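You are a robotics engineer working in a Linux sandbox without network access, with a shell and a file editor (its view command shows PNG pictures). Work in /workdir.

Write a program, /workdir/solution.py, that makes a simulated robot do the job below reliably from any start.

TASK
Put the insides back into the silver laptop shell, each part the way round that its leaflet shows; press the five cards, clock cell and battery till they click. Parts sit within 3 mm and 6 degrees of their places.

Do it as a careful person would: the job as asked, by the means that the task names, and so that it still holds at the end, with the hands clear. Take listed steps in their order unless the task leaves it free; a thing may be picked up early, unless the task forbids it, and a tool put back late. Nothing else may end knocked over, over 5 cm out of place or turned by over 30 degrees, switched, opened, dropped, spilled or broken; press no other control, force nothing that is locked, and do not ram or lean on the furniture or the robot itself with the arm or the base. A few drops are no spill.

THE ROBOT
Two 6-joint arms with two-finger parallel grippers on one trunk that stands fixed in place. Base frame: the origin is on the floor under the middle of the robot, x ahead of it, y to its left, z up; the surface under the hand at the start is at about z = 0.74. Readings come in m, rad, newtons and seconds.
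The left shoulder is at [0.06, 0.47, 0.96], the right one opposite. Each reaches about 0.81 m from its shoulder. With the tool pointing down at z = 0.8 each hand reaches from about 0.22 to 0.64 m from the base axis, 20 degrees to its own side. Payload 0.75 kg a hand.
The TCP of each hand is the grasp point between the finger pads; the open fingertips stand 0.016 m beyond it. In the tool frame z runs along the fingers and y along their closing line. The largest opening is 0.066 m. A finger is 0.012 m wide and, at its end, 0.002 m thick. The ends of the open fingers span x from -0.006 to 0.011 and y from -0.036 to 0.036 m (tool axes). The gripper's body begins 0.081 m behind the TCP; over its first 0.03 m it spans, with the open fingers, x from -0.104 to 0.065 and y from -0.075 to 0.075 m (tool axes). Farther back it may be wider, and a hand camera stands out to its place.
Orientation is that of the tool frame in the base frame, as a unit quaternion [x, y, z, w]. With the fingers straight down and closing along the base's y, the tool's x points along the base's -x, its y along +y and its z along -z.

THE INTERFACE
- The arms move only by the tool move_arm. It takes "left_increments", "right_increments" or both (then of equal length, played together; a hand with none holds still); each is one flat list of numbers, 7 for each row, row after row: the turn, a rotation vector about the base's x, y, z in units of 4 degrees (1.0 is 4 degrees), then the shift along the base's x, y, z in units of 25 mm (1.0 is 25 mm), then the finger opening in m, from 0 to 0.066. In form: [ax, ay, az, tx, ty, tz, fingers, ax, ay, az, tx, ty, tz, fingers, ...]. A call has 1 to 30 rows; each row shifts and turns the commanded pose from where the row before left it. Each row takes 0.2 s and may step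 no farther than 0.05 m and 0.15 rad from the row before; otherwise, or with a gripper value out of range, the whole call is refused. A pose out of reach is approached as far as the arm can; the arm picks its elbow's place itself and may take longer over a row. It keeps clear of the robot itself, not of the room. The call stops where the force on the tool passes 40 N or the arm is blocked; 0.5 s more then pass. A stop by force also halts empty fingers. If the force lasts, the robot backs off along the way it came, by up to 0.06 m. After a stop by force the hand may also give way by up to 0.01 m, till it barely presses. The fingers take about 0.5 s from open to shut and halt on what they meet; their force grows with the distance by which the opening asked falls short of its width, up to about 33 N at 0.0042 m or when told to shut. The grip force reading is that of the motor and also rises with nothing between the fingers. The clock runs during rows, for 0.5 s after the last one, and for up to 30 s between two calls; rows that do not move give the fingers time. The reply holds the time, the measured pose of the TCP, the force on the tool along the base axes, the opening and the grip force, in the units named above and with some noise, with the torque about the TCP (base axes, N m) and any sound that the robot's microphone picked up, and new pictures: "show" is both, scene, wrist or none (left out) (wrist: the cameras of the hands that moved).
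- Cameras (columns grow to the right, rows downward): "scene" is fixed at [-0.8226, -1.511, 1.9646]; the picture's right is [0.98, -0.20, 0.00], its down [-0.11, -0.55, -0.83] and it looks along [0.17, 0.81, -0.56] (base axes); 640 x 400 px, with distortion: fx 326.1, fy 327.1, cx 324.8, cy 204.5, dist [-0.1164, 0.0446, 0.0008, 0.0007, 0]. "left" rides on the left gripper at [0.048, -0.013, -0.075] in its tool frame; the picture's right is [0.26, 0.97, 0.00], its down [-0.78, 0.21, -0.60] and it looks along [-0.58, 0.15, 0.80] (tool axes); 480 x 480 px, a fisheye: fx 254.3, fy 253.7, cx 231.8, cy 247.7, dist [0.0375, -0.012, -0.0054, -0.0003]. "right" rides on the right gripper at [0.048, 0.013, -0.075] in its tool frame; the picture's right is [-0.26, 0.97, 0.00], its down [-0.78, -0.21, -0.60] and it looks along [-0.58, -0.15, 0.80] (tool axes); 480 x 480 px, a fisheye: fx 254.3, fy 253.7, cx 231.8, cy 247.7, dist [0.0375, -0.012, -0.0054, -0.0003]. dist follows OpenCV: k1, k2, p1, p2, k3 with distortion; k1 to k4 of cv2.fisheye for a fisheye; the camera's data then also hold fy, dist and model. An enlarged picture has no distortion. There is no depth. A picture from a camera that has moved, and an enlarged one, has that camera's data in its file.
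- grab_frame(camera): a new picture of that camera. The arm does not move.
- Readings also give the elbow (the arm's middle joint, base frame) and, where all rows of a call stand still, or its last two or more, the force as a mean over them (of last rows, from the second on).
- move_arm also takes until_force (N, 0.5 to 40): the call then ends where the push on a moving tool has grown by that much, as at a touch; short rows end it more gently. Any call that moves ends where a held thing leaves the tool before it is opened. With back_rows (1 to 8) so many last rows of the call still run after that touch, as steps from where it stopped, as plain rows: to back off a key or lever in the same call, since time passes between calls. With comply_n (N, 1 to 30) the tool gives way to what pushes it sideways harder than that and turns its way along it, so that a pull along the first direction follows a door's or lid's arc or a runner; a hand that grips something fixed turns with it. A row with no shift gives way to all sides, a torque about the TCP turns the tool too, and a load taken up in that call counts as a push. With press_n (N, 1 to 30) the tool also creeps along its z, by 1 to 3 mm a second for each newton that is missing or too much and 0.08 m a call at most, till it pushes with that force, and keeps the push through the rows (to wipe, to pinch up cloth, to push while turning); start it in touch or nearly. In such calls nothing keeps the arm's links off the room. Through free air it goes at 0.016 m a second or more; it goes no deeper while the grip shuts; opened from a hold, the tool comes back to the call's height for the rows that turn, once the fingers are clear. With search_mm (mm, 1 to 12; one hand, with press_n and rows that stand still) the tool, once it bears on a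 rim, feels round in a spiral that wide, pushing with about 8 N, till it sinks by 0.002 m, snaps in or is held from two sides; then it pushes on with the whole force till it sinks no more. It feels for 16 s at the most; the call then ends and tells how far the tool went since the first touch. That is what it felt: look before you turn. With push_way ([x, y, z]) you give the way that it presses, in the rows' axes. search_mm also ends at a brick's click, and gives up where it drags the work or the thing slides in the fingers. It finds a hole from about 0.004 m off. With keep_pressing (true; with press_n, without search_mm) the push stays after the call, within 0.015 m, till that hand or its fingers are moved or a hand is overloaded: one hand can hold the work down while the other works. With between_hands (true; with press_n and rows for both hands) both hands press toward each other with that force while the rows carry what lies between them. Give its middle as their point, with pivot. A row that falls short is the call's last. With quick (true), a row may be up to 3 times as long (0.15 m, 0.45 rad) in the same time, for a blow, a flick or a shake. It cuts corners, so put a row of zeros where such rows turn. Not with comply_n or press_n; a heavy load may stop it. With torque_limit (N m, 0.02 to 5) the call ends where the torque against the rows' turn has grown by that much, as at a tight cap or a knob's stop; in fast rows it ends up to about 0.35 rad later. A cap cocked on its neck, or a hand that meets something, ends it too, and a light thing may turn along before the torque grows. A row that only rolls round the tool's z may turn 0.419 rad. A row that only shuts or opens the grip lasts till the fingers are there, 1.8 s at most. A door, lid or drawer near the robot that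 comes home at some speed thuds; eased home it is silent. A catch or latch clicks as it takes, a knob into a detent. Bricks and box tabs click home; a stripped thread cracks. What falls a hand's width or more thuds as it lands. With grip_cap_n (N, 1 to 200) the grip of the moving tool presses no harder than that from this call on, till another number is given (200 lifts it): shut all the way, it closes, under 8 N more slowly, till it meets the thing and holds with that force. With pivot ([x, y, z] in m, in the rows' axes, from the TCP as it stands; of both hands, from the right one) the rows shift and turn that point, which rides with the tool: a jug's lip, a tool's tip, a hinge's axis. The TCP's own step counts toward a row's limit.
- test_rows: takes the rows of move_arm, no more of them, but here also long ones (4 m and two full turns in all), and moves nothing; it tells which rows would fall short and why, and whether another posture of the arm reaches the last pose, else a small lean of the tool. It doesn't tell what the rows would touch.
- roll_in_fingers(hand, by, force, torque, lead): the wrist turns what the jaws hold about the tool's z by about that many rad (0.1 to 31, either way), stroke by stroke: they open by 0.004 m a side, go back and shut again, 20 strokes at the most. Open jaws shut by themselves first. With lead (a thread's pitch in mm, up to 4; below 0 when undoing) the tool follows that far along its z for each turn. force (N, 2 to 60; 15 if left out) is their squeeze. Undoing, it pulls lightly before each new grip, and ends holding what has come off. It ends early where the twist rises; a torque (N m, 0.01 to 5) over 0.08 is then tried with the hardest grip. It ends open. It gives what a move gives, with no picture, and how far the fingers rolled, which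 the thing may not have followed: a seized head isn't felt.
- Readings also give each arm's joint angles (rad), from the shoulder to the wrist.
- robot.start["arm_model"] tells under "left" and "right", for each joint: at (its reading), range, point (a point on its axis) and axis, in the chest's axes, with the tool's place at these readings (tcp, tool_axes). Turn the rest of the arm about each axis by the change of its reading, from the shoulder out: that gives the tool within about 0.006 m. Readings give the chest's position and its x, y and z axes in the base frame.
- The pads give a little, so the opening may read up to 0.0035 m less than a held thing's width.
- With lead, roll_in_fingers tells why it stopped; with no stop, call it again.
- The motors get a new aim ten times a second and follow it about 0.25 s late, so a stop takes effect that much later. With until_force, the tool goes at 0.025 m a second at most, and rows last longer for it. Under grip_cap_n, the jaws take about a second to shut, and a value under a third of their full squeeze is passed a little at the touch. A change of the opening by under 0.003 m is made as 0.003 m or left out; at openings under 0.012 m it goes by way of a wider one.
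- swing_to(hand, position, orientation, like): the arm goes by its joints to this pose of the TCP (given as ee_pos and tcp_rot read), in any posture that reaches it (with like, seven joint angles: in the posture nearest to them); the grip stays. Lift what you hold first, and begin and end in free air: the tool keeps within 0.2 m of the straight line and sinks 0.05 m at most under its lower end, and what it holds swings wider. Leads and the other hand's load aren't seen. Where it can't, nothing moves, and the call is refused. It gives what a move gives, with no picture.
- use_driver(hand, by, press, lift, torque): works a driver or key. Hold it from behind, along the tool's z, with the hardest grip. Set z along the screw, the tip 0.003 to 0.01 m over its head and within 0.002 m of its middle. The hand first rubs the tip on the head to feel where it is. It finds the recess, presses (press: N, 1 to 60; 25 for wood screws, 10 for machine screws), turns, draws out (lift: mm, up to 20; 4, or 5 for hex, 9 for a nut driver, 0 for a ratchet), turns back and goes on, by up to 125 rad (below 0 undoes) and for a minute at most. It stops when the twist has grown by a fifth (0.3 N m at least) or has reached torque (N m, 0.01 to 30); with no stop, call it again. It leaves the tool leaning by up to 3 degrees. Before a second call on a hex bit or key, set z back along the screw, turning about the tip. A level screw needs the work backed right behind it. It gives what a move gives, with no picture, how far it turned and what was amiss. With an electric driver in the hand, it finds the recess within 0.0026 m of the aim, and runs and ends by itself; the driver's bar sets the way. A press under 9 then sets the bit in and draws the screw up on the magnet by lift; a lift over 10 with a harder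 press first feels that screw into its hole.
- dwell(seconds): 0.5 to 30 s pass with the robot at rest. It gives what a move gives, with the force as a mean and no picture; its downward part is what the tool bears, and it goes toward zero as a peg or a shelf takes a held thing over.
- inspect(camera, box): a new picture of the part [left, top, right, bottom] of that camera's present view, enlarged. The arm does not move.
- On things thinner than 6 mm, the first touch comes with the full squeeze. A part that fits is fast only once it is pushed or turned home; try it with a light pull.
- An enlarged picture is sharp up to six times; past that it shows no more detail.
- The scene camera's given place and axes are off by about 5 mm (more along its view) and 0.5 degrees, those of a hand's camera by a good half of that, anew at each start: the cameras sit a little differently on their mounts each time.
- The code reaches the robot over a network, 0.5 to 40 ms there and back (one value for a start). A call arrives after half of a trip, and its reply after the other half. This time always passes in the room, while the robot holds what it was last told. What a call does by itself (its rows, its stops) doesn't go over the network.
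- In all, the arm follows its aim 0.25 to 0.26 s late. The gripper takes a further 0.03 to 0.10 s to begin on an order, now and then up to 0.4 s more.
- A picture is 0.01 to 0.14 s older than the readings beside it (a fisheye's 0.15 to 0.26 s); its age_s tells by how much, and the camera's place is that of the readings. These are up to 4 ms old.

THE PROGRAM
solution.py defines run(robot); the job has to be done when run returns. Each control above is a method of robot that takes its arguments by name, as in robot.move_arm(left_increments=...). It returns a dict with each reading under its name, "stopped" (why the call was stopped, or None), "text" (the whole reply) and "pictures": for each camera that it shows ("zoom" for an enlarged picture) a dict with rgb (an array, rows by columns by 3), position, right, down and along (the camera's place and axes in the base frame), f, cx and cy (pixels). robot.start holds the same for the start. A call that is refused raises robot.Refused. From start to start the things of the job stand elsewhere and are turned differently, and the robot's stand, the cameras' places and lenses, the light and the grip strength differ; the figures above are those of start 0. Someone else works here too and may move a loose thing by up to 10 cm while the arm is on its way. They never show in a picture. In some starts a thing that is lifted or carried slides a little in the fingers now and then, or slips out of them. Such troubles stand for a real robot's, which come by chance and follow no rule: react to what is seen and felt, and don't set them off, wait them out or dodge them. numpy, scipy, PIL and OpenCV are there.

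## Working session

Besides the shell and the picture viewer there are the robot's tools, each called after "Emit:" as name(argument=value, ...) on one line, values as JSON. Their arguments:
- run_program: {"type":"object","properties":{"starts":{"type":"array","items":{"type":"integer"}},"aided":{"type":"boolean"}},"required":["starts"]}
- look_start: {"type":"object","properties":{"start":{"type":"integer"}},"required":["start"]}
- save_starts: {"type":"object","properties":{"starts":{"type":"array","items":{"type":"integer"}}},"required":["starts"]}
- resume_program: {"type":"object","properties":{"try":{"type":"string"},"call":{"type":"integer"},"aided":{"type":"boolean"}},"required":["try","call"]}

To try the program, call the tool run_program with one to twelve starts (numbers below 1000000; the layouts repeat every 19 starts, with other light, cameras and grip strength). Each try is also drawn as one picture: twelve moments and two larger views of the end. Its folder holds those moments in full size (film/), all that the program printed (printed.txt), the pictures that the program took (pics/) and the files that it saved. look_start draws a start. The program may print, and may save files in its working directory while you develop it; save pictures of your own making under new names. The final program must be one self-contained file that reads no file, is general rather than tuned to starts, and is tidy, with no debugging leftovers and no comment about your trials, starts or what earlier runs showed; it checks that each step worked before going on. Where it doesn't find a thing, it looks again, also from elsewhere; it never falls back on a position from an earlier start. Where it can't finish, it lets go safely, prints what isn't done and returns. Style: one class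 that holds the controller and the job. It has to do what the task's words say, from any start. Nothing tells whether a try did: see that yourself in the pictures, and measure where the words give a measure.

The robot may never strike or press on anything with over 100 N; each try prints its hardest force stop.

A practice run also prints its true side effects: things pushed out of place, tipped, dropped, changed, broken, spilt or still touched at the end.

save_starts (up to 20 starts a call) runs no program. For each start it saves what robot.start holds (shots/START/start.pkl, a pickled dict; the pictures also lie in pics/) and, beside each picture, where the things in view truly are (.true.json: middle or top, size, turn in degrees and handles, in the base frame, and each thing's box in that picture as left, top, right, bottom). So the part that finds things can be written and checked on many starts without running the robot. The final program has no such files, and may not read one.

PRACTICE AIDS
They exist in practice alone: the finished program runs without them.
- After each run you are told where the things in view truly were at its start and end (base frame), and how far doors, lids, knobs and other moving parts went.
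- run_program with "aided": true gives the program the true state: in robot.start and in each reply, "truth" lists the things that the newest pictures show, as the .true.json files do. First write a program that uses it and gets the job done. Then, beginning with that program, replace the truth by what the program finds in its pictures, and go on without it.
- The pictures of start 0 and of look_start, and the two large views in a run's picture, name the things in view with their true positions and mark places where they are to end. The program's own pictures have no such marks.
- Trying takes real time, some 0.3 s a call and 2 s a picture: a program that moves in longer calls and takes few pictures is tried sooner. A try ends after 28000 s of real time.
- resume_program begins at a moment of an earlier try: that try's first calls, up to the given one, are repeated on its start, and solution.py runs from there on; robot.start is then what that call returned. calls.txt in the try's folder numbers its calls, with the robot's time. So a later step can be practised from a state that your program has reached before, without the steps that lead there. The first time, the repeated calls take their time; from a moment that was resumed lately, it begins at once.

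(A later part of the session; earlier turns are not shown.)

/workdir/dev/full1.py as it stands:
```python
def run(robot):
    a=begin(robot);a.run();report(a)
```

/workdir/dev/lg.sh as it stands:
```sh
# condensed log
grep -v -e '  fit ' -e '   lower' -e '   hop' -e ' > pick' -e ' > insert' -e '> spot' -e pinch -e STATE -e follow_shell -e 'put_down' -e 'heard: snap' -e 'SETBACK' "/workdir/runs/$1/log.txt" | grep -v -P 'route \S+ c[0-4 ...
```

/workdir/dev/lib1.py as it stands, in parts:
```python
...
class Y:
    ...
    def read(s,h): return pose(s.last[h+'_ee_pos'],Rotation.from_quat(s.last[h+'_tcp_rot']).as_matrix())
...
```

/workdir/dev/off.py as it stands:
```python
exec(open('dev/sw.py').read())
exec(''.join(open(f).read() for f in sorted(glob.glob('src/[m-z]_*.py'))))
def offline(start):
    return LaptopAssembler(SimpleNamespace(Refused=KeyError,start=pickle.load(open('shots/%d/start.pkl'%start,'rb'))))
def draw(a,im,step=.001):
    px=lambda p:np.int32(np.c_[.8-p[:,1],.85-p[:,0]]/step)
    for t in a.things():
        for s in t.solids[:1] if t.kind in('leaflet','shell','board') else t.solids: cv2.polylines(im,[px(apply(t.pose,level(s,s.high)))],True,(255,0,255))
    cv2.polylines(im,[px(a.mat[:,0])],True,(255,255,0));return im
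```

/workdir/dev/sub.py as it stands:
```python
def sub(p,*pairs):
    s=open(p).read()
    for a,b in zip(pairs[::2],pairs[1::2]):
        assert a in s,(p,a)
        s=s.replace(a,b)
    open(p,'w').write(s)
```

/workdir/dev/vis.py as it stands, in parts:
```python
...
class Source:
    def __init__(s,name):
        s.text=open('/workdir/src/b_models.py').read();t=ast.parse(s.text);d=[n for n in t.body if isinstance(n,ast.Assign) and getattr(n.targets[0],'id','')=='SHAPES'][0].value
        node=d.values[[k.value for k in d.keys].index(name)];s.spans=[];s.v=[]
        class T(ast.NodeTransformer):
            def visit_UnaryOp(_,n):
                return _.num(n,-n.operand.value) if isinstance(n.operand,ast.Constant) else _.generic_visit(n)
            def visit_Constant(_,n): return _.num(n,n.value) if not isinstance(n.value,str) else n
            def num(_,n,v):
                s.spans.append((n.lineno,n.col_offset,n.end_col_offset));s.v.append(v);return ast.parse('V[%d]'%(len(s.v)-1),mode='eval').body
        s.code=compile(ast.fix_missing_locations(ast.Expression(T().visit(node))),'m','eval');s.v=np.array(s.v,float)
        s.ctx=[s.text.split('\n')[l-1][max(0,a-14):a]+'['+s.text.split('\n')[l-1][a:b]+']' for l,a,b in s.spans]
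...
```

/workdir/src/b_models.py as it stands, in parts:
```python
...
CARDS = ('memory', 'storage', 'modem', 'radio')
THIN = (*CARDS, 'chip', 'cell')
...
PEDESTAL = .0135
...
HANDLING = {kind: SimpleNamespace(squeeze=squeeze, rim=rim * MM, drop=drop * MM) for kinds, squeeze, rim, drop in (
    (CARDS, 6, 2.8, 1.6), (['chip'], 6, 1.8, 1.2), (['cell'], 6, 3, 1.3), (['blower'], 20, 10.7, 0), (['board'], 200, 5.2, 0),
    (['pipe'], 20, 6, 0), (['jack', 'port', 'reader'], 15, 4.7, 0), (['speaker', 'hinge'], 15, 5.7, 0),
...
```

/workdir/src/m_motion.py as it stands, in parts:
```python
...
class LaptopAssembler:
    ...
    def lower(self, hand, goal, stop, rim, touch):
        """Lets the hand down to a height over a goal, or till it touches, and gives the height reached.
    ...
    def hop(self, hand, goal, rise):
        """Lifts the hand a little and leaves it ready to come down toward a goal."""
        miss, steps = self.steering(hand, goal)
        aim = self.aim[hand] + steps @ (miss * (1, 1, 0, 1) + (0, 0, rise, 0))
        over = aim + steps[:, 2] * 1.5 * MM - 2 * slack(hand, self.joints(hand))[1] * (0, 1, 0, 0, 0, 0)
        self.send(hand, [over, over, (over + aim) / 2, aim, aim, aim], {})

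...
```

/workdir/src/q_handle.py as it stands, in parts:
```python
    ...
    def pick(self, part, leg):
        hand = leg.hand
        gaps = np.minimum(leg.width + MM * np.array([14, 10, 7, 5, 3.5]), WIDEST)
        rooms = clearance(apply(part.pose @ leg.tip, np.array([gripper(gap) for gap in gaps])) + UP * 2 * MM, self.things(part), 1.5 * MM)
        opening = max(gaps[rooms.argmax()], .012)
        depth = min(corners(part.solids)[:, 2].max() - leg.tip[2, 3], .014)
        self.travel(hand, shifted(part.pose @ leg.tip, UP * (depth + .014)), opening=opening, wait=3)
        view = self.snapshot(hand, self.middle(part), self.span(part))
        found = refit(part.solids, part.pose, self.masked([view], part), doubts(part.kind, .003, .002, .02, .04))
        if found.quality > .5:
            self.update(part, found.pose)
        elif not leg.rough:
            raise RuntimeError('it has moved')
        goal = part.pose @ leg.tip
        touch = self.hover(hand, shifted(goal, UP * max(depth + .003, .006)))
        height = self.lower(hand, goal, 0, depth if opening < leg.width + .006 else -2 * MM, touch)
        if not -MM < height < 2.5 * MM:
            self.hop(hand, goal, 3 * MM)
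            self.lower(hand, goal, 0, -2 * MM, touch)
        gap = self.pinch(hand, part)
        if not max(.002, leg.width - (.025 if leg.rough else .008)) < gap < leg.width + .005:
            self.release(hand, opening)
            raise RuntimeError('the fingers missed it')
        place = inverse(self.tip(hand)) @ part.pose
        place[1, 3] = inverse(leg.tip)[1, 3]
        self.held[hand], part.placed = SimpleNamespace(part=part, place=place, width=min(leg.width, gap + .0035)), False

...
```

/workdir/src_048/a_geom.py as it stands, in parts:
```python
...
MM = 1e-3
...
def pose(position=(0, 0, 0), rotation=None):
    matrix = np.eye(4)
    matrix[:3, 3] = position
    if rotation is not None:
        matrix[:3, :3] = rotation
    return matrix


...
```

Emit:
run_program(starts=[7,5], aided=true)

```text
start 7: the program ran to its end; ended at 1283 s after 804 calls; force stops 0; side effects: none; picture: runs/052_start7/film.png
truly, at the start (base frame, m): silver laptop shell middle [0.392, 0.04, 0.749], turned -90.0 degrees; blue main board middle [0.297, 0.33, 0.748], turned -96.0 degrees; black blower middle [0.275, 0.501, 0.745], turned 60.0 degrees; disk caddy middle [0.383, 0.509, 0.745], turned 6.0 degrees; slim disc drive middle [0.275, -0.223, 0.747], turned 1.0 degrees; card reader middle [0.348, -0.382, 0.744], turned -30.0 degrees; small port board middle [0.332, -0.456, 0.744], turned -95.0 degrees; yellow charging jack middle [0.268, -0.429, 0.747], turned 93.0 degrees; small speaker middle [0.708, 0.312, 0.746], turned 66.0 degrees; small speaker middle [0.625, -0.225, 0.746], turned -72.0 degrees; right lid hinge middle [0.626, 0.322, 0.766], turned 2.0 degrees; copper heat pipe middle [0.516, 0.317, 0.746], turned -72.0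 degrees; dual core chip middle [0.531, -0.408, 0.755], turned 0.0 degrees; long battery block middle [0.592, -0.043, 0.749], turned 109.0 degrees; memory card middle [0.531, -0.212, 0.754], turned -90.0 degrees; memory card middle [0.531, -0.277, 0.754], turned 90.0 degrees
truly, at the end (base frame, m): silver laptop shell middle [0.392, 0.04, 0.749], turned -90.0 degrees; blue main board middle [0.367, 0.062, 0.756], turned -90.0 degrees; black blower middle [0.275, 0.501, 0.745], turned 60.0 degrees; disk caddy middle [0.383, 0.509, 0.745], turned 6.0 degrees; slim disc drive middle [0.275, -0.223, 0.747], turned 1.0 degrees; card reader middle [0.348, -0.382, 0.744], turned -30.0 degrees; small port board middle [0.332, -0.456, 0.744], turned -95.0 degrees; yellow charging jack middle [0.268, -0.429, 0.747], turned 93.0 degrees; small speaker middle [0.708, 0.312, 0.746], turned 66.0 degrees; left lid hinge middle [0.65, 0.466, 0.766], turned -122.0 degrees; small speaker middle [0.625, -0.225, 0.746], turned -72.0 degrees; right lid hinge middle [0.626, 0.322, 0.766], turned 2.0 degrees; copper heat pipe middle [0.516, 0.317, 0.746], turned -72.0 degrees; dual core chip middle [0.53, -0.408, 0.755], turned 0.0 degrees; long battery block middle [0.592, -0.043, 0.749], turned 109.0 degrees; memory card middle [0.531, -0.212, 0.754], turned -90.0 degrees
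2 | -0.2 -0.5 0.7] [-0.1 -0.0 -0.0 | 0.2 -0.1 -0.2]
memory 12 z-0.0 w30 y-3 lean30 dz0.9 gap29.4 F11 [1.3 0.0 0.4 | -0.3 0.7 0.1] [-0.0 -0.1 0.1 | -0.5 -0.5 -0.3]
memory 20 z0.4 w30 y14 lean18 dz-0.1 gap29.1 F17 [-0.4 0.3 0.0 | 0.8 0.2 -0.7] [-0.1 -0.2 0.0 | 0.1 -0.1 0.1]
memory 6 z0.1 w30 y12 lean-6 dz0.2 gap29.8 F3 [0.6 0.2 -0.2 | -0.9 0.2 1.1] [-0.0 -0.2 0.0 | -0.0 0.0 0.0]
memory 12 z0.3 w30 y-9 lean24 dz0.6 gap29.4 F11 [0.2 -0.3 0.0 | 1.2 -1.1 -1.1] [-0.0 -0.0 0.1 | -0.4 0.2 -0.1]
memory 20 z-0.0 w30 y-12 lean-6 dz-0.1 gap29.1 F18 [-0.1 0.1 0.5 | 0.0 -0.4 0.1] [-0.1 0.1 0.1 | 0.1 -0.1 0.1]
memory 6 z0.1 w30 y12 lean0 dz-0.3 gap29.4 F8 FAIL it slipped out of the fingers
memory 12 z-0.1 w30 y12 lean-6 dz0.0 gap29.4 F11 [0.6 0.1 0.1 | -0.2 0.3 -0.2] [0.0 -0.1 0.0 | 0.0 0.1 0.2]
memory 20 z0.4 w30 y-12 lean0 dz0.2 gap29.1 F19 [-0.6 0.0 -0.7 | -0.5 0.6 0.6] [-0.1 0.1 -0.1 | -0.2 -0.0 0.0]
memory 6 z0.5 w30 y-10 lean-18 dz0.6 gap29.8 F6 [-0.4 -0.1 0.0 | 0.3 -0.1 0.9] [0.0 -0.2 0.1 | -0.0 -0.0 0.1]
memory 12 z0.5 w30 y11 lean12 dz0.1 gap29.4 F11 [1.2 -0.3 0.2 | -0.3 0.9 -0.3] [-0.0 0.2 -0.0 | 0.0 -0.1 -0.0]
memory 20 z0.2 w30 y0 lean6 dz0.1 gap29.1 F18 [-0.6 0.1 -0.1 | 0.2 0.0 0.1] [0.0 0.0 -0.1 | -0.1 -0.0 -0.0]
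storage 6 z0.7 w42 y0 lean-18 dz0.8 gap35.5 F7 [0.1 0.1 0.6 | -0.0 -0.6 0.4] [-0.0 0.0 0.1 | -0.1 -0.0 -0.1]
storage 12 z0.6 w42 y-0 lean6 dz-0.5 gap41.3 F11 [-0.0 0.2 -0.5 | -0.1 -0.8 -0.2] FAIL it slipped out of the fingers
storage 20 z1.3 w22 y-0 lean6 FAIL the fingers missed it
storage 6 z0.7 w42 y0 lean-12 dz-0.1 gap41.3 F8 [-0.5 0.2 0.1 | -0.6 -0.1 -0.0] [-0.1 -0.1 -0.0 | -0.1 0.0 0.0]
storage 12 z1.1 w42 y-0 lean30 dz0.9 gap38.4 F10 [-0.6 0.2 0.6 | 0.7 0.2 0.6] [-0.1 0.1 0.2 | 0.0 -1.6 -0.0]
storage 20 z0.4 w42 y-0 lean24 dz-0.6 gap41.0 F17 [-0.7 0.2 -0.4 | 0.6 -0.3 0.3] FAIL it slipped out of the fingers
radio 6 z0.3 w27 y0 lean30 dz1.3 gap26.6 F7 [0.2 0.0 -0.1 | -0.8 0.5 -0.8] [0.0 0.0 0.0 | -0.2 0.1 0.0]
radio 12 z-0.7 w27 y0 lean30 dz1.1 gap26.2 F12 [0.0 0.1 -0.9 | -0.0 0.9 0.0] [-0.1 -0.1 -0.1 | -0.4 0.2 -0.1]
radio 20 z-0.4 w27 y0 lean-18 dz1.1 gap26.2 F17 [0.2 0.0 -0.7 | -0.8 0.0 0.2] [-0.0 0.0 -0.0 | -0.1 -0.0 -0.0]
radio 6 z-0.6 w27 y0 lean-12 dz1.2 gap26.2 F7 [0.2 0.0 -0.4 | 0.2 -0.2 0.3] [0.1 0.0 0.1 | 0.0 0.0 0.0]
radio 12 z-0.2 w27 y0 lean-18 dz0.9 gap26.2 F10 [0.7 0.1 -0.3 | 0.2 0.0 0.1] [-0.1 -0.1 -0.1 | 0.1 -0.0 0.0]
radio 20 z-0.6 w27 y0 lean0 dz-0.2 gap26.2 F18 [-0.6 0.2 0.8 | -0.1 -1.6 0.1] [-0.1 -0.1 -0.1 | -0.0 -0.0 0.1]

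start 5: the program ran to its end; ended at 1311 s after 815 calls; force stops 0; side effects: none; picture: runs/052_start5/film.png
truly, at the start (base frame, m): silver laptop shell middle [0.421, -0.001, 0.749], turned -92.0 degrees; blue main board middle [0.39, 0.292, 0.748], turned -84.0 degrees; black blower middle [0.3, 0.489, 0.745], turned -53.0 degrees; disk caddy middle [0.425, 0.437, 0.745], turned -86.0 degrees; slim disc drive middle [0.322, -0.332, 0.747], turned 70.0 degrees; card reader middle [0.339, -0.49, 0.744], turned 92.0 degrees; small port board middle [0.251, -0.189, 0.744], turned -172.0 degrees; yellow charging jack middle [0.542, -0.523, 0.747], turned 69.0 degrees; small speaker middle [0.696, 0.371, 0.746], turned 19.0 degrees; left lid hinge middle [0.643, 0.273, 0.766], turned -96.0 degrees; small speaker middle [0.635, -0.166, 0.746], turned -45.0 degrees; right lid hinge middle [0.616, 0.174, 0.766], turned 48.0 degrees; copper heat pipe middle [0.589, 0.433, 0.743], turned 124.0 degrees; dual core chip middle [0.564, -0.45, 0.755], turned 3.0 degrees; long battery block middle [0.597, -0.02, 0.749], turned -86.0 degrees; memory card middle [0.552, -0.255, 0.754], turned -87.0 degrees
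truly, at the end (base frame, m): silver laptop shell middle [0.421, -0.001, 0.749], turned -92.0 degrees; blue main board middle [0.397, 0.022, 0.756], turned -92.0 degrees; black blower middle [0.3, 0.489, 0.745], turned -53.0 degrees; disk caddy middle [0.425, 0.437, 0.745], turned -86.0 degrees; slim disc drive middle [0.322, -0.332, 0.747], turned 70.0 degrees; card reader middle [0.339, -0.49, 0.744], turned 92.0 degrees; small port board middle [0.251, -0.189, 0.744], turned -172.0 degrees; yellow charging jack middle [0.542, -0.523, 0.747], turned 69.0 degrees; small speaker middle [0.696, 0.371, 0.746], turned 19.0 degrees; left lid hinge middle [0.643, 0.273, 0.766], turned -96.0 degrees; small speaker middle [0.635, -0.166, 0.746], turned -45.0 degrees; right lid hinge middle [0.616, 0.174, 0.766], turned 48.0 degrees; dual core chip middle [0.564, -0.45, 0.755], turned 3.0 degrees; long battery block middle [0.597, -0.02, 0.749], turned -86.0 degrees; memory card middle [0.383, -0.238, 0.741], turned -152.0 degrees; memory card middle [0.556, -0.32, 0.754], turned 93.0 degrees
0.1 | -0.2 0.1 0.1]
memory 12 z0.2 w30 y-3 lean30 dz0.4 gap29.3 F10 [-0.0 -0.2 0.0 | 0.3 -0.1 0.2] [0.0 -0.2 0.0 | -0.6 -0.1 -0.5]
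memory 20 z-0.1 w30 y12 lean6 dz-0.0 gap29.1 F19 [0.3 -0.1 -0.5 | -0.1 0.1 0.3] [0.1 0.1 0.1 | 0.1 0.1 -0.0]
memory 6 z0.1 w30 y12 lean-6 dz-0.1 gap29.5 F7 [-0.6 -0.1 -0.0 | 1.5 -0.2 -0.2] [0.0 -0.1 0.1 | -0.0 -0.2 0.0]
memory 12 z0.1 w30 y-9 lean24 dz-0.1 gap29.3 F9 [-0.2 0.0 0.4 | 0.7 0.2 0.3] [-0.2 -0.2 0.1 | -0.1 -0.1 -0.1]
memory 20 z0.2 w30 y-14 lean-18 dz0.0 gap29.0 F18 [-0.1 0.1 0.1 | 0.2 -0.1 0.0] [0.0 0.1 0.0 | -0.1 0.0 0.0]
memory 6 z0.1 w30 y10 lean-18 dz0.3 gap29.5 F5 [-1.0 0.2 0.4 | -0.3 -0.1 -1.5] [-0.1 0.0 0.0 | 0.3 -0.1 -0.2]
memory 12 z0.3 w30 y12 lean-6 dz-0.1 gap29.4 F10 [0.3 -0.0 -0.2 | 1.0 -0.6 -0.1] [-0.1 -0.3 0.1 | 0.2 -0.1 0.1]
memory 20 z0.2 w30 y-12 lean6 dz0.7 gap29.0 F19 [-0.3 -0.1 -1.1 | 1.2 -0.5 -0.4] [-0.1 -0.0 0.0 | 0.0 -0.1 0.0]
memory 6 z-0.2 w30 y-10 lean-18 dz-0.2 gap29.5 F7 [-0.9 -0.2 0.2 | 0.6 -0.3 -0.7] [-0.1 0.1 -0.1 | 0.0 0.0 -0.1]
memory 12 z0.2 w30 y9 lean24 dz0.3 gap29.5 F10 [0.5 -0.1 0.1 | -0.6 -0.3 0.7] [0.1 0.0 -0.0 | -0.6 0.2 -0.2]
memory 20 z0.1 w30 y-0 lean0 dz-0.6 gap29.1 F19 [-0.4 -0.0 -0.2 | -0.1 0.1 -0.2] [-0.0 -0.1 0.4 | 0.2 -0.1 -0.1]
storage 6 z0.7 w22 y-1 lean18 dz-0.3 gap21.4 F6 [-0.0 0.1 0.1 | 0.2 0.6 0.3] [-0.0 0.0 -0.0 | -0.5 0.2 -0.1]
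storage 12 z1.0 w42 y0 lean0 dz-0.1 gap41.4 F10 [-0.2 -0.0 -0.5 | -1.2 -0.6 -0.7] [0.2 -0.1 -0.0 | 0.0 0.2 0.1]
storage 20 z1.1 w22 y-1 lean-18 dz0.1 gap21.0 F19 [-0.8 -0.2 -1.0 | 2.6 -0.2 -0.9] [0.1 -0.0 0.0 | 0.0 0.1 -0.0]
storage 6 z1.3 w22 y0 lean-6 dz0.2 gap21.3 F8 FAIL it slipped out of the fingers
storage 12 z0.7 w42 y0 lean0 dz-0.0 gap41.4 F10 [0.2 -0.1 0.5 | 0.6 0.4 -0.1] [-0.0 -0.0 -0.2 | 0.0 -0.3 -0.0]
storage 20 z0.6 w42 y0 lean18 dz-0.1 gap41.0 F20 [0.4 -0.0 -0.4 | 0.0 2.6 -0.2] [-0.0 -0.2 0.1 | -0.1 -0.2 -0.1]
radio 6 z1.9 w30 y1 lean18 dz-0.3 gap29.5 F7 [0.8 -0.1 -0.2 | -1.0 1.1 -0.1] [0.1 0.0 0.0 | -0.0 -0.1 0.1]
radio 12 z0.9 w30 y3 lean30 dz0.7 gap29.4 F10 [0.2 -0.3 -0.1 | 0.6 1.3 0.2] [0.0 -0.0 -0.1 | -0.7 1.2 -0.3]
radio 20 z1.3 w27 y0 lean6 dz0.7 gap20.2 F18 [-0.6 -0.1 0.5 | -0.5 -0.3 0.1] [-0.0 -0.1 0.0 | -0.1 -0.1 -0.1]
radio 6 z1.2 w27 y0 lean24 dz0.1 gap26.3 F8 FAIL it slipped out of the fingers
radio 12 z0.9 w27 y0 lean12 dz-0.6 gap26.5 F10 [-1.1 -0.2 0.3 | 1.1 -0.4 0.1] [0.1 -0.1 0.1 | 0.2 -0.1 -0.0]
radio 20 z0.8 w30 y-0 lean6 dz-0.1 gap28.8 F19 [-0.4 -0.2 0.3 | -0.1 -1.1 0.3] [-0.1 0.1 0.1 | 0.0 -0.1 0.0]
```

```bash
cd /workdir; cat > /tmp/e.py <<'E'
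exec(open('dev/sub.py').read())
sub('src/b_models.py',"(CARDS, 6, 2.8, 1.6), (['chip'], 6, 1.8, 1.2), (['cell'], 6, 3, 1.3)","(CARDS, 12, 2.8, 1.6), (['chip'], 12, 1.8, 1.2), (['cell'], 10, 3, 1.3)")
sub('src/q_handle.py','''        height = self.lower(hand, goal, 0, depth if opening < leg.width + .006 else -2 * MM, touch)
        if not -MM < height < 2.5 * MM:
            self.hop(hand, goal, 3 * MM)
            self.lower(hand, goal, 0, -2 * MM, touch)
''','''        stop = -2.5 * MM * (part.kind in THIN and part.pose[2, 3] < self.table + PEDESTAL - 3 * MM)
        height = self.lower(hand, goal, stop, depth if opening < leg.width + .006 else -2 * MM, touch)
        if not stop - MM < height < 2.5 * MM:
            self.hop(hand, goal, 3 * MM)
            self.lower(hand, goal, stop, -2 * MM, touch)
''')
E
python3 /tmp/e.py; bash dev/mk.sh dev/dbg.py dev/job.py dev/full1.py; df -h /workdir | tail -1; du -sh runs
```

```text
1883 solution.py
/dev/vda        252G  7.3G   74G   9% /
5.5G	runs
```

Emit:
run_program(starts=[2,4,6,8], aided=true)

```text
start 2: the program ran to its end; ended at 2890 s after 1381 calls; force stops 0; side effects: none; picture: runs/053_start2/film.png
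truly, at the start (base frame, m): silver laptop shell middle [0.376, -0.015, 0.749], turned 88.0 degrees; blue main board middle [0.374, 0.28, 0.748], turned -85.0 degrees; black blower middle [0.281, 0.459, 0.745], turned 2.0 degrees; disk caddy middle [0.378, 0.445, 0.745], turned 168.0 degrees; slim disc drive middle [0.312, -0.323, 0.747], turned 19.0 degrees; card reader middle [0.355, -0.457, 0.744], turned 45.0 degrees; small port board middle [0.713, -0.355, 0.744], turned 32.0 degrees; yellow charging jack middle [0.421, -0.291, 0.747], turned 164.0 degrees; small speaker middle [0.716, 0.337, 0.746], turned -43.0 degrees; left lid hinge middle [0.568, 0.165, 0.766], turned 79.0 degrees; small speaker middle [0.728, -0.267, 0.746], turned 179.0 degrees; right lid hinge middle [0.631, 0.091, 0.766], turned 82.0 degrees; copper heat pipe middle [0.55, 0.312, 0.753], turned -95.0 degrees; dual core chip middle [0.585, -0.461, 0.755], turned 1.0 degrees; long battery block middle [0.613, -0.073, 0.749], turned 119.0 degrees; memory card middle [0.583, -0.265, 0.754], turned -89.0 degrees
truly, at the end (base frame, m): silver laptop shell middle [0.375, 0.006, 0.749], turned 85.0 degrees; blue main board middle [0.4, -0.018, 0.756], turned 85.0 degrees; black blower middle [0.334, -0.119, 0.749], turned 86.0 degrees; disk caddy middle [0.378, 0.445, 0.745], turned 168.0 degrees; slim disc drive middle [0.277, -0.247, 0.747], turned 7.0 degrees; card reader middle [0.354, -0.455, 0.744], turned 45.0 degrees; yellow charging jack middle [0.494, 0.134, 0.751], turned 85.0 degrees; small speaker middle [0.716, 0.337, 0.746], turned -43.0 degrees; left lid hinge middle [0.451, 0.433, 0.766], turned -62.0 degrees; small speaker middle [0.728, -0.267, 0.746], turned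 179.0 degrees; right lid hinge middle [0.631, 0.091, 0.766], turned 82.0 degrees; copper heat pipe middle [0.55, 0.312, 0.753], turned -95.0 degrees; dual core chip middle [0.421, -0.347, 0.742], turned -92.0 degrees; long battery block middle [0.613, -0.073, 0.749], turned 119.0 degrees; memory card middle [0.444, 0.028, 0.754], turned 86.0 degrees; memory card middle [0.356, 0.035, 0.754], turned 86.0 degrees
solution.py:1193: RuntimeWarning: invalid value encountered in arccos
  slant = np.arccos(tips[..., 2, :3] @ unit(LENS[hand]))
The work broke off: no place to look from.
Not done: the chip (it would not go into its place).
Not done: the pipe (its turn did not come).
Not done: the cell (it was not found).
Not done: the port (the hinge is in its way).
Not done: the reader (need at least one array to concatenate).
Not done: the caddy (the hinge is in its way).
Not done: the drive (the chip is in its way).
Not done: the speaker (the battery is in its way).
Not done: the speaker (the pipe is in its way).
Not done: the battery (the hinge is in its way).
Not done: the hinge (the pipe is in its way).
Not done: the hinge (the battery is in its way).
t=2890 NOT DONE: [('chip', 'it would not go into its place'), ('pipe', 'its turn did not come'), ('cell', 'it was not found'), ('port', 'the hinge is in its way'), ('reader', 'need at least one array to concatenate'), ('caddy', 'the hinge is in its way'), ('drive', 'the chip is in its way'), ('speaker', 'the battery is in its way'), ('speaker', 'the pipe is in its way'), ('battery', 'the hinge is in its way'), ('hinge', 'the pipe is in its way'), ('hinge', 'the battery is in its way')]

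start 4: the program ran to its end; ended at 6168 s after 1684 calls; force stops 0; side effects: none; picture: runs/053_start4/film.png
truly, at the start (base frame, m): silver laptop shell middle [0.372, 0.053, 0.749], turned -86.0 degrees; blue main board middle [0.327, 0.34, 0.748], turned -88.0 degrees; black blower middle [0.228, 0.514, 0.745], turned 88.0 degrees; disk caddy middle [0.333, 0.489, 0.745], turned -39.0 degrees; slim disc drive middle [0.292, -0.242, 0.747], turned 158.0 degrees; card reader middle [0.296, -0.39, 0.744], turned -55.0 degrees; small port board middle [0.214, -0.365, 0.744], turned 109.0 degrees; small speaker middle [0.587, 0.279, 0.746], turned -63.0 degrees; left lid hinge middle [0.502, 0.562, 0.766], turned -170.0 degrees; small speaker middle [0.664, -0.336, 0.746], turned -178.0 degrees; right lid hinge middle [0.577, 0.181, 0.766], turned 161.0 degrees; copper heat pipe middle [0.631, 0.397, 0.746], turned 12.0 degrees; dual core chip middle [0.547, -0.38, 0.755], turned 1.0 degrees; long battery block middle [0.579, 0.021, 0.749], turned 104.0 degrees; memory card middle [0.542, -0.184, 0.754], turned -89.0 degrees; memory card middle [0.544, -0.249, 0.754], turned 91.0 degrees
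truly, at the end (base frame, m): silver laptop shell middle [0.373, 0.053, 0.749], turned -86.0 degrees; blue main board middle [0.346, 0.073, 0.756], turned -86.0 degrees; black blower middle [0.395, 0.182, 0.749], turned -86.0 degrees; disk caddy middle [0.333, 0.489, 0.745], turned -39.0 degrees; slim disc drive middle [0.292, -0.242, 0.747], turned 158.0 degrees; card reader middle [0.296, -0.388, 0.744], turned -55.0 degrees; small port board middle [0.293, -0.118, 0.748], turned -86.0 degrees; yellow charging jack middle [0.275, -0.091, 0.751], turned -86.0 degrees; small speaker middle [0.587, 0.279, 0.746], turned -63.0 degrees; left lid hinge middle [0.502, 0.562, 0.766], turned -170.0 degrees; small speaker middle [0.664, -0.336, 0.746], turned -178.0 degrees; right lid hinge middle [0.577, 0.181, 0.766], turned 161.0 degrees; copper heat pipe middle [0.631, 0.397, 0.746], turned 12.0 degrees; long battery block middle [0.579, 0.021, 0.749], turned 104.0 degrees; memory card middle [0.397, 0.027, 0.754], turned -86.0 degrees; memory card middle [0.309, 0.02, 0.754], turned -86.0 degrees
Not done: the chip (the speaker is in its way).
Not done: the pipe (its turn did not come).
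Not done: the cell (the reader is in its way).
Not done: the reader (the cell is in its way).
Not done: the caddy (the fingers have no room to push it home).
Not done: the drive (the fingers have no room to push it home).
Not done: the speaker (the hinge is in its way).
Not done: the speaker (there is no way to bring it to its place).
Not done: the battery (the hinge is in its way).
Not done: the hinge (the pipe is in its way).
Not done: the hinge (the speaker is in its way).
t=6168 NOT DONE: [('chip', 'the speaker is in its way'), ('pipe', 'its turn did not come'), ('cell', 'the reader is in its way'), ('reader', 'the cell is in its way'), ('caddy', 'the fingers have no room to push it home'), ('drive', 'the fingers have no room to push it home'), ('speaker', 'the hinge is in its way'), ('speaker', 'there is no way to bring it to its place'), ('battery', 'the hinge is in its way'), ('hinge', 'the pipe is in its way'), ('hinge', 'the speaker is in its way')]

start 6: the program ran to its end; ended at 1883 s after 823 calls; force stops 0; side effects: none; picture: runs/053_start6/film.png
truly, at the start (base frame, m): silver laptop shell middle [0.435, -0.055, 0.749], turned -88.0 degrees; blue main board middle [0.378, 0.244, 0.748], turned -84.0 degrees; black blower middle [0.295, 0.384, 0.745], turned -96.0 degrees; disk caddy middle [0.417, 0.42, 0.745], turned -55.0 degrees; slim disc drive middle [0.352, -0.334, 0.747], turned -97.0 degrees; card reader middle [0.399, -0.53, 0.744], turned 95.0 degrees; small port board middle [0.267, -0.096, 0.744], turned 33.0 degrees; yellow charging jack middle [0.332, -0.455, 0.747], turned 85.0 degrees; small speaker middle [0.631, -0.225, 0.746], turned 64.0 degrees; left lid hinge middle [0.605, 0.128, 0.766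], turned -43.0 degrees; small speaker middle [0.69, -0.283, 0.746], turned 161.0 degrees; right lid hinge middle [0.692, 0.284, 0.766], turned -176.0 degrees; copper heat pipe middle [0.619, 0.212, 0.746], turned 3.0 degrees; dual core chip middle [0.604, -0.487, 0.755], turned 8.0 degrees; long battery block middle [0.635, -0.044, 0.749], turned -94.0 degrees; memory card middle [0.575, -0.294, 0.754], turned -82.0 degrees
truly, at the end (base frame, m): silver laptop shell middle [0.434, -0.055, 0.749], turned -88.0 degrees; blue main board middle [0.409, -0.034, 0.756], turned -89.0 degrees; black blower middle [0.462, 0.074, 0.749], turned -87.0 degrees; disk caddy middle [0.417, 0.42, 0.745], turned -55.0 degrees; slim disc drive middle [0.352, -0.334, 0.747], turned -97.0 degrees; card reader middle [0.399, -0.53, 0.744], turned 95.0 degrees; small port board middle [0.267, -0.096, 0.744], turned 33.0 degrees; yellow charging jack middle [0.33, -0.195, 0.751], turned -89.0 degrees; small speaker middle [0.631, -0.225, 0.746], turned 64.0 degrees; left lid hinge middle [0.605, 0.128, 0.766], turned -43.0 degrees; small speaker middle [0.69, -0.283, 0.746], turned 161.0 degrees; right lid hinge middle [0.692, 0.284, 0.766], turned -176.0 degrees; copper heat pipe middle [0.465, 0.057, 0.752], turned -89.0 degrees; dual core chip middle [0.466, 0.004, 0.753], turned -88.0 degrees; long battery block middle [0.635, -0.044, 0.749], turned -94.0 degrees; memory card middle [0.37, -0.084, 0.754], turned -89.0 degrees
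solution.py:1193: RuntimeWarning: invalid value encountered in arccos
  slant = np.arccos(tips[..., 2, :3] @ unit(LENS[hand]))
The work broke off: no place to look from.
Not done: the cell (it was not found).
Not done: the radio (the port is in its way).
Not done: the storage (the speaker is in its way).
Not done: the port (the radio is in its way).
Not done: the reader (the storage is in its way).
Not done: the caddy (the fingers have no room to push it home).
Not done: the drive (the reader is in its way).
Not done: the speaker (the speaker is in its way).
Not done: the speaker (the speaker is in its way).
Not done: the battery (the hinge is in its way).
Not done: the hinge (the battery is in its way).
Not done: the hinge (the hinge is in its way).
t=1883 NOT DONE: [('cell', 'it was not found'), ('radio', 'the port is in its way'), ('storage', 'the speaker is in its way'), ('port', 'the radio is in its way'), ('reader', 'the storage is in its way'), ('caddy', 'the fingers have no room to push it home'), ('drive', 'the reader is in its way'), ('speaker', 'the speaker is in its way'), ('speaker', 'the speaker is in its way'), ('battery', 'the hinge is in its way'), ('hinge', 'the battery is in its way'), ('hinge', 'the hinge is in its way')]

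start 8: the program ran to its end; ended at 1436 s after 869 calls; force stops 0; side effects: none; picture: runs/053_start8/film.png
truly, at the start (base frame, m): silver laptop shell middle [0.347, -0.016, 0.749], turned -88.0 degrees; blue main board middle [0.325, 0.313, 0.748], turned -114.0 degrees; black blower middle [0.259, 0.497, 0.745], turned -73.0 degrees; slim disc drive middle [0.289, -0.315, 0.747], turned -93.0 degrees; card reader middle [0.221, -0.48, 0.744], turned -26.0 degrees; small port board middle [0.297, -0.494, 0.744], turned -173.0 degrees; yellow charging jack middle [0.311, -0.412, 0.747], turned 51.0 degrees; small speaker middle [0.57, -0.186, 0.746], turned -22.0 degrees; small speaker middle [0.692, -0.396, 0.746], turned -83.0 degrees; right lid hinge middle [0.716, 0.351, 0.766], turned 36.0 degrees; copper heat pipe middle [0.571, 0.258, 0.745], turned -164.0 degrees; dual core chip middle [0.528, -0.47, 0.755], turned 3.0 degrees; long battery block middle [0.585, 0.025, 0.749], turned -75.0 degrees; memory card middle [0.517, -0.275, 0.754], turned -87.0 degrees; memory card middle [0.52, -0.339, 0.754], turned 93.0 degrees; storage card middle [0.528, -0.402, 0.754], turned -87.0 degrees
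truly, at the end (base frame, m): silver laptop shell middle [0.347, -0.016, 0.749], turned -88.0 degrees; blue main board middle [0.321, 0.006, 0.756], turned -87.0 degrees; black blower middle [0.373, 0.113, 0.749], turned -87.0 degrees; slim disc drive middle [0.289, -0.315, 0.747], turned -93.0 degrees; card reader middle [0.221, -0.48, 0.744], turned -26.0 degrees; small port board middle [0.297, -0.494, 0.744], turned -173.0 degrees; yellow charging jack middle [0.245, -0.157, 0.751], turned -88.0 degrees; small speaker middle [0.57, -0.186, 0.746], turned -22.0 degrees; small speaker middle [0.692, -0.396, 0.746], turned -83.0 degrees; right lid hinge middle [0.716, 0.351, 0.766], turned 36.0 degrees; copper heat pipe middle [0.375, 0.097, 0.752], turned -88.0 degrees; long battery block middle [0.585, 0.025, 0.749], turned -75.0 degrees; memory card middle [0.283, -0.046, 0.754], turned -87.0 degrees; memory card middle [0.371, -0.042, 0.754], turned -87.0 degrees; storage card middle [0.379, 0.002, 0.756], turned -89.0 degrees; radio card middle [0.303, 0.046, 0.754], turned -86.0 degrees
solution.py:1193: RuntimeWarning: invalid value encountered in arccos
  slant = np.arccos(tips[..., 2, :3] @ unit(LENS[hand]))
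The work broke off: no place to look from.
Not done: the storage (matmul: Input operand 1 has a mismatch in its core dimension 0, with gufunc signature (n?,k),(k,m?)->(n?,m?) (size 0 is different from 4)).
Not done: the port (matmul: Input operand 1 has a mismatch in its core dimension 0, with gufunc signature (n?,k),(k,m?)->(n?,m?) (size 0 is different from 4)).
Not done: the reader (matmul: Input operand 1 has a mismatch in its core dimension 0, with gufunc signature (n?,k),(k,m?)->(n?,m?) (size 0 is different from 4)).
Not done: the caddy (its turn did not come).
Not done: the drive (its turn did not come).
Not done: the speaker (its turn did not come).
Not done: the speaker (its turn did not come).
Not done: the battery (its turn did not come).
Not done: the hinge (its turn did not come).
Not done: the hinge (its turn did not come).
t=1436 NOT DONE: [('storage', 'matmul: Input operand 1 has a mismatch in its core dimension 0, with gufunc signature (n?,k),(k,m?)->(n?,m?) (size 0 is different from 4)'), ('port', 'matmul: Input operand 1 has a mismatch in its core dimension 0, with gufunc signature (n?,k),(k,m?)->(n?,m?) (size 0 is different from 4)'), ('reader', 'matmul: Input operand 1 has a mismatch in its core dimension 0, with gufunc signature (n?,k),(k,m?)->(n?,m?) (size 0 is different from 4)'), ('caddy', 'its turn did not come'), ('drive', 'its turn did not come'), ('speaker', 'its turn did not come'), ('speaker', 'its turn did not come'), ('battery', 'its turn did not come'), ('hinge', 'its turn did not come'), ('hinge', 'its turn did not come')]
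```

```bash
cd /workdir; python3 - <<'E'
exec(open('dev/off.py').read())
for f in sorted(glob.glob('runs/053_start8/state*.pkl')):
    d,n=pickle.load(open(f,'rb'));R=d['shell'].pose[:3,:3];print(n,'%.1e'%np.abs(R@R.T-np.eye(3)).max(),end='; ')
E
for s in 2 4 6 8; do echo; echo == $s; bash dev/lg.sh 053_start$s 150 | grep -v '  at ' | head -32; done
```

```text
80 1.1e-16; 114 4.7e-15; 150 1.2e-13; 181 2.9e-12; 202 2.9e-12; 229 2.9e-12; 253 2.9e-12; 279 2.9e-12; 306 2.9e-12; 332 2.9e-12; 354 2.9e-12; 385 2.9e-12; 506 7.3e-11; 532 7.3e-11; 561 7.3e-11; 596 1.8e-09; 630 4.6e-08; 667 1.1e-06; 707 2.8e-05; 751 7.1e-04; 793 1.8e-02; 838 4.2e+00; 840 4.2e+00; 847 5.7e+10; 849 5.7e+10; 851 5.7e+10; 853 5.7e+10; 855 5.7e+10; 857 5.7e+10; 859 5.7e+10; 861 5.7e+10; 863 5.7e+10; 865 5.7e+10; 869 5.7e+10; 
== 2
0  > calibrate
44  > sweep
81    TEXT left hand out of reach, approached as far as the arm can: row 20 (row 20: the arm would meet the robot's body; short by 0.008 m and 0.0 rad
84 LETGO RuntimeError: it has moved
126    inspect blower True [-0.5 -0.2 0.3 | 0.6 -0.3 0.1][-0.5 -0.2 0.0 | 0.0 0.0 0.1]
128    route jack c4.4 right w12 tip[-0.   0.1  7. ] lean6 RELAY [283.4 -11.8 4.1 | -0.0 0.0 27.7] 
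136    route jack c4.4 right w12 tip[ 0.5 -0.6  2.7] lean5 RELAY [283.4 -11.8 4.1 | -0.0 0.0 27.7] 
166    route jack c4.0 left w12 tip[-0.3  1.4  5.5] lean-12 RELAY [454.4 431.7 0.1 | -0.0 -0.0 -152.3] 
215    inspect jack True [-0.3 0.0 0.5 | 0.3 -0.2 -0.4][-0.3 0.0 0.0 | -0.0 -0.0 -0.4]
256    inspect board True [-0.4 -0.7 -0.6 | 0.6 0.0 -0.1][-0.4 -0.7 0.0 | 0.0 0.0 -0.1]
266    STOPPED stopped in row 4 (right hand): the held thing left the tool; the commanded pose is now the measured one
266 LETGO RuntimeError: it slipped out of the fingers
279    STOPPED stopped in row 4 (right hand): the held thing left the tool; the commanded pose is now the measured one
279 LETGO RuntimeError: it slipped out of the fingers
292    route chip c7.0 right w35 tip[-0.3  1.3 -1.7] lean1 RELAY [426.3 -257.5 0.1 | -0.0 -0.0 -92.3] 
321    route chip c7.0 right w35 tip[-0.2 -0.8 -2.2] lean1 RELAY [426.3 -257.5 0.1 | -0.0 -0.0 -92.3] 
344    route chip c7.0 right w35 tip[-0.3 -0.5 -3.1] lean6 RELAY [396.3 -256.3 0.1 | -0.0 -0.0 -62.3] 
364    route chip c7.0 right w35 tip[-0.  -0.1 -1.1] lean7 RELAY [422.6 -347.4 0.1 | -0.0 -0.0 -92.3] 
385    route chip c7.0 right w35 tip[-0.1 -0.2 -1.8] lean6 RELAY [423.8 -317.5 0.1 | -0.0 -0.0 -92.3] 
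409    route chip c7.0 right w35 tip[ 0.  -1.1 -1.6] lean7 RELAY [422.6 -347.4 0.1 | -0.0 -0.0 -92.3] 
436    route chip c7.0 right w35 tip[-0.  -1.1 -1.5] lean6 RELAY [422.6 -347.4 0.1 | -0.0 -0.0 -92.3] 
460    route memory c7.3 right w30 tip[ 0.3  1.3 -0.5] lean-11 RELAY [396.3 -256.3 0.1 | -0.0 -0.0 -2.3] 
499    inspect memory True [-0.2 -0.1 1.5 | -0.2 -0.4 0.1][-0.2 -0.1 0.0 | -0.0 -0.0 0.1]
506    press memory True
508    route memory c8.0 right w30 tip[-0.   0.9  0.7] lean12 RELAY [396.3 -255.9 0.1 | -0.0 -0.0 -152.3] 
517    route memory c7.7 right w30 tip[0.4 2.1 0.4] lean12 RELAY [396.3 -255.9 0.1 | -0.0 -0.0 -152.3] 
565    inspect memory True [-0.1 0.0 0.2 | -0.9 -0.8 0.1][-0.1 0.0 0.0 | 0.0 0.0 0.2]
572    press memory True
576  > sweep
616  > make_room cell
618    route hinge c3.9 left w6 tip[12.   0.3 26. ] lean12 RELAY [453.4 432.6 0.1 | -0.0 0.0 117.7] 
628    route hinge c3.6 left w6 tip[12.2  0.3 25.6] lean12 RELAY [453.4 432.6 0.1 | -0.0 0.0 117.7] 

== 4
0  > calibrate
45  > sweep
114    inspect blower True [0.2 -0.1 0.0 | 0.0 0.3 -0.3][0.2 -0.1 0.0 | -0.0 0.0 -0.3]
144    inspect jack True [-0.3 0.5 1.0 | 0.3 0.1 0.0][-0.2 0.5 0.0 | 0.0 -0.0 0.0]
177    inspect board True [-0.1 0.2 -0.6 | 0.2 -0.2 0.0][-0.0 0.3 0.0 | -0.0 -0.0 0.0]
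179    route chip c7.5 right w35 tip[-0.   0.  -0.3] lean0 RELAY [231.4 -76.1 0.2 | -0.0 -0.0 -85.6] 
186    route chip c7.3 right w35 tip[-0.  -0.8 -0.8] lean-0 RELAY [231.4 -76.1 0.2 | -0.0 0.0 94.4] 
213 LETGO RuntimeError: the fingers missed it
224    TEXT left hand out of reach, approached as far as the arm can: row 1 (row 1: the arm would meet the robot's body; short by 0.004 m and 0.017 ra
224 LETGO RuntimeError: the arm would meet the robot
240    route chip c7.0 left w35 tip[-0.2 -0.9 -2.5] lean6 RELAY [472.2 303.8 0.1 | -0.0 0.0 4.4] 
268    route chip c7.0 left w35 tip[-0.1 -0.9 -2.7] lean0 RELAY [442.3 301.5 0.1 | -0.0 0.0 4.4] 
294    route chip c7.0 left w35 tip[-0.   0.9 -1.7] lean6 RELAY [437.7 361.3 0.1 | -0.0 0.0 94.4] 
325    route chip c7.0 left w35 tip[ 0.1  0.7 -1.3] lean6 RELAY [437.7 361.3 0.1 | -0.0 0.0 94.4] 
351    route chip c7.0 left w35 tip[ 0.1  1.1 -1.3] lean6 RELAY [437.7 361.3 0.1 | -0.0 0.0 94.4] 
379    route chip c7.0 left w35 tip[ 0.2  1.5 -1.6] lean6 RELAY [437.7 361.3 0.1 | -0.0 0.0 94.4] 
405    route memory c7.5 right w30 tip[ 0.1  1.4 -0.2] lean17 RELAY [373.5 -365.8 0.3 | -0.0 0.0 154.4] 
446    inspect memory True [-0.1 -0.1 0.6 | 0.4 0.3 -0.0][-0.1 -0.1 -0.0 | -0.0 -0.0 -0.0]
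453    press memory True
482    inspect memory True [0.1 -0.3 1.6 | 0.5 0.4 0.0][0.1 -0.3 -0.0 | -0.0 -0.0 0.0]
489    press memory True
489  > sweep
527 LETGO RuntimeError: it was not found
561    inspect modem True [-0.1 0.0 1.8 | -0.5 0.4 1.6][-0.1 0.0 0.0 | 0.0 -0.0 1.6]
567    press modem True
596    inspect radio True [-0.1 -0.1 -0.5 | -1.6 1.4 0.2][-0.1 -0.0 -0.0 | 0.0 -0.0 0.1]
602    press radio True
631    inspect storage True [0.0 0.0 1.7 | -0.7 0.8 0.1][0.0 0.0 0.0 | 0.0 -0.0 0.1]
636    press storage True
665    inspect port True [0.6 0.9 1.2 | 0.2 -0.3 0.1][0.6 0.8 0.0 | -0.0 0.0 0.1]
678 LETGO RuntimeError: the shell is not where it was
700    route reader cinf left w54 tip[-0.  -3.9  3. ] lean6 

== 6
0  > calibrate
44  > sweep
114    inspect blower True [-0.1 -0.7 0.3 | -0.2 -0.0 0.5][-0.1 -0.7 -0.0 | -0.0 0.0 0.5]
149    inspect jack True [0.3 -0.0 1.0 | 0.1 -0.3 -0.2][0.1 0.1 0.0 | 0.0 -0.0 -0.2]
153 LETGO RuntimeError: it has moved
201    inspect board True [0.2 0.2 -0.3 | 0.2 -0.4 0.0][0.2 0.2 0.0 | 0.0 -0.0 0.0]
230    inspect chip True [0.1 -0.2 0.3 | 0.8 0.2 0.2][0.1 -0.2 -0.0 | 0.0 0.0 0.2]
270    inspect pipe True [0.8 1.1 -2.1 | -0.6 0.6 -1.2][0.7 1.3 -0.0 | 0.0 -0.0 -1.2]
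303    inspect memory True [-0.1 -0.4 1.3 | 0.4 1.1 0.1][-0.1 -0.4 0.0 | 0.0 -0.0 0.1]
307    press memory True
317    route memory c8.6 right w30 tip[-0.  -1.3 -2.3] lean-5 RELAY [424.7 -219.5 4.8 | -0.0 -0.0 30.7] 
363    inspect memory True [-0.2 -0.1 1.2 | 0.3 0.8 -0.1][-0.2 -0.1 0.0 | -0.0 -0.0 -0.1]
368    press memory True
372  > sweep
410 LETGO RuntimeError: it was not found
444    inspect modem True [-0.1 -0.2 2.1 | -1.0 0.4 0.1][-0.1 -0.2 0.0 | 0.0 -0.0 0.1]
450    press modem True
488    inspect radio False [0.2 -2.7 5.5 | -0.3 -0.2 -0.1][0.3 0.0 7.5 | -2.6 1.6 0.3]
502 LETGO RuntimeError: the fingers missed it
514    route radio cinf left w27 tip[-3.   0.   2.6] lean36 
514    route radio cnan left w39 tip[ 2.  -1.2  1.7] lean-24 
514  > make_room radio
516    route port cinf left w34 tip[3.9 0.  5. ] lean30 
516    route port cnan right w25 tip[ 6.1 -8.   6.6] lean24 
516 LETGO RuntimeError: the port is in its way
522    route radio cinf left w30 tip[-0.   0.3  0.2] lean6 
522    route radio cinf left w43 tip[1.5 2.6 2.6] lean36 
522  > make_room radio
526    route port cinf left w15 tip[ 5.  -7.   7.5] lean36 
526    route port cinf left w47 tip[5.1 0.1 3. ] lean-6 
526 LETGO RuntimeError: the port is in its way
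530    route radio cinf left w30 tip[-0.   0.3  0.2] lean6 

== 8
0  > calibrate
44  > sweep
114    inspect blower True [-0.5 0.2 0.0 | -0.7 0.2 0.3][-0.5 0.2 0.0 | 0.0 -0.0 0.2]
150    inspect jack True [0.3 0.4 0.7 | 0.1 -0.0 -0.1][0.3 0.4 0.0 | 0.0 0.0 -0.2]
181    inspect board True [-0.1 0.3 -0.3 | 0.1 -0.4 0.0][-0.1 0.3 -0.0 | -0.0 0.0 0.0]
191    route chip c7.3 right w35 tip[ 0.1  2.8 -0.2] lean17 RELAY [369.8 -463.1 0.3 | 0.0 0.0 92.9] 
217    route chip c7.3 right w35 tip[-0.   2.  -0.4] lean18 RELAY [338.4 -434.6 0.3 | 0.0 0.0 92.9] 
246    route chip c7.3 right w35 tip[ 0.   1.6 -1. ] lean18 RELAY [338.4 -434.6 0.3 | 0.0 0.0 92.9] 
271    route chip c7.3 right w35 tip[-0.1  2.5 -0.5] lean18 RELAY [338.4 -434.6 0.3 | 0.0 0.0 92.9] 
299    route chip c7.3 right w35 tip[ 0.2  3.1 -0.4] lean18 RELAY [338.4 -434.6 0.3 | 0.0 0.0 92.9] 
324    route chip c7.3 right w35 tip[ 0.1  3.8 -0.4] lean18 RELAY [338.4 -434.6 0.3 | 0.0 0.0 92.9] 
346    route chip c7.3 right w35 tip[ 0.2  2.6 -0. ] lean18 RELAY [338.4 -434.6 0.3 | 0.0 0.0 92.9] 
372    route chip c7.3 right w35 tip[0.1 2.6 0. ] lean18 RELAY [338.4 -434.6 0.3 | 0.0 0.0 92.9] 
506    inspect chip True [1.0 -0.2 0.4 | 0.4 -0.8 -0.4][1.0 -0.3 0.0 | -0.0 -0.0 -0.3]
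519    route pipe c4.0 left w8 tip[-12.4  28.5   8.6] lean6 RELAY [390.6 258.1 0.2 | -0.0 0.0 -87.0] 
544    route pipe c4.0 left w8 tip[-9.6 27.8  8. ] lean-0 RELAY [362.2 226.5 0.2 | -0.0 -0.0 -177.0] 
596    inspect pipe True [0.5 0.3 -2.0 | -1.0 -0.9 -0.2][0.5 0.4 0.0 | 0.0 -0.0 -0.2]
625    inspect memory True [-0.1 -0.1 1.6 | 1.2 0.9 -0.0][-0.1 -0.1 -0.0 | -0.0 -0.0 -0.0]
630    press memory True
662    inspect memory True [-0.1 0.2 1.6 | -0.3 -0.3 -0.2][-0.1 0.2 0.0 | 0.0 -0.0 -0.2]
667    press memory True
698    inspect cell True [0.2 0.4 1.7 | 0.2 0.3 -90.0][0.2 0.4 0.0 | -0.0 0.0 -90.0]
707    press cell True
744    inspect modem True [0.3 -0.3 2.0 | 0.8 -0.6 0.3][0.3 -0.3 0.0 | 0.0 -0.0 0.3]
751    press modem True
787    inspect radio True [0.1 -0.2 2.6 | -0.8 1.7 1.3][0.1 -0.2 -0.0 | 0.0 -0.0 1.3]
793    press radio True
832 LETGO RuntimeError: the board is not where it was
840    route storage cinf left w42 tip[0.8 0.  0.7] lean-12 
840    route storage cinf left w42 tip[0.8 0.  0.7] lean-12 
840  > make_room storage
843    route battery cinf left w44 tip[-19.4   0.    4.5] lean-30 
```

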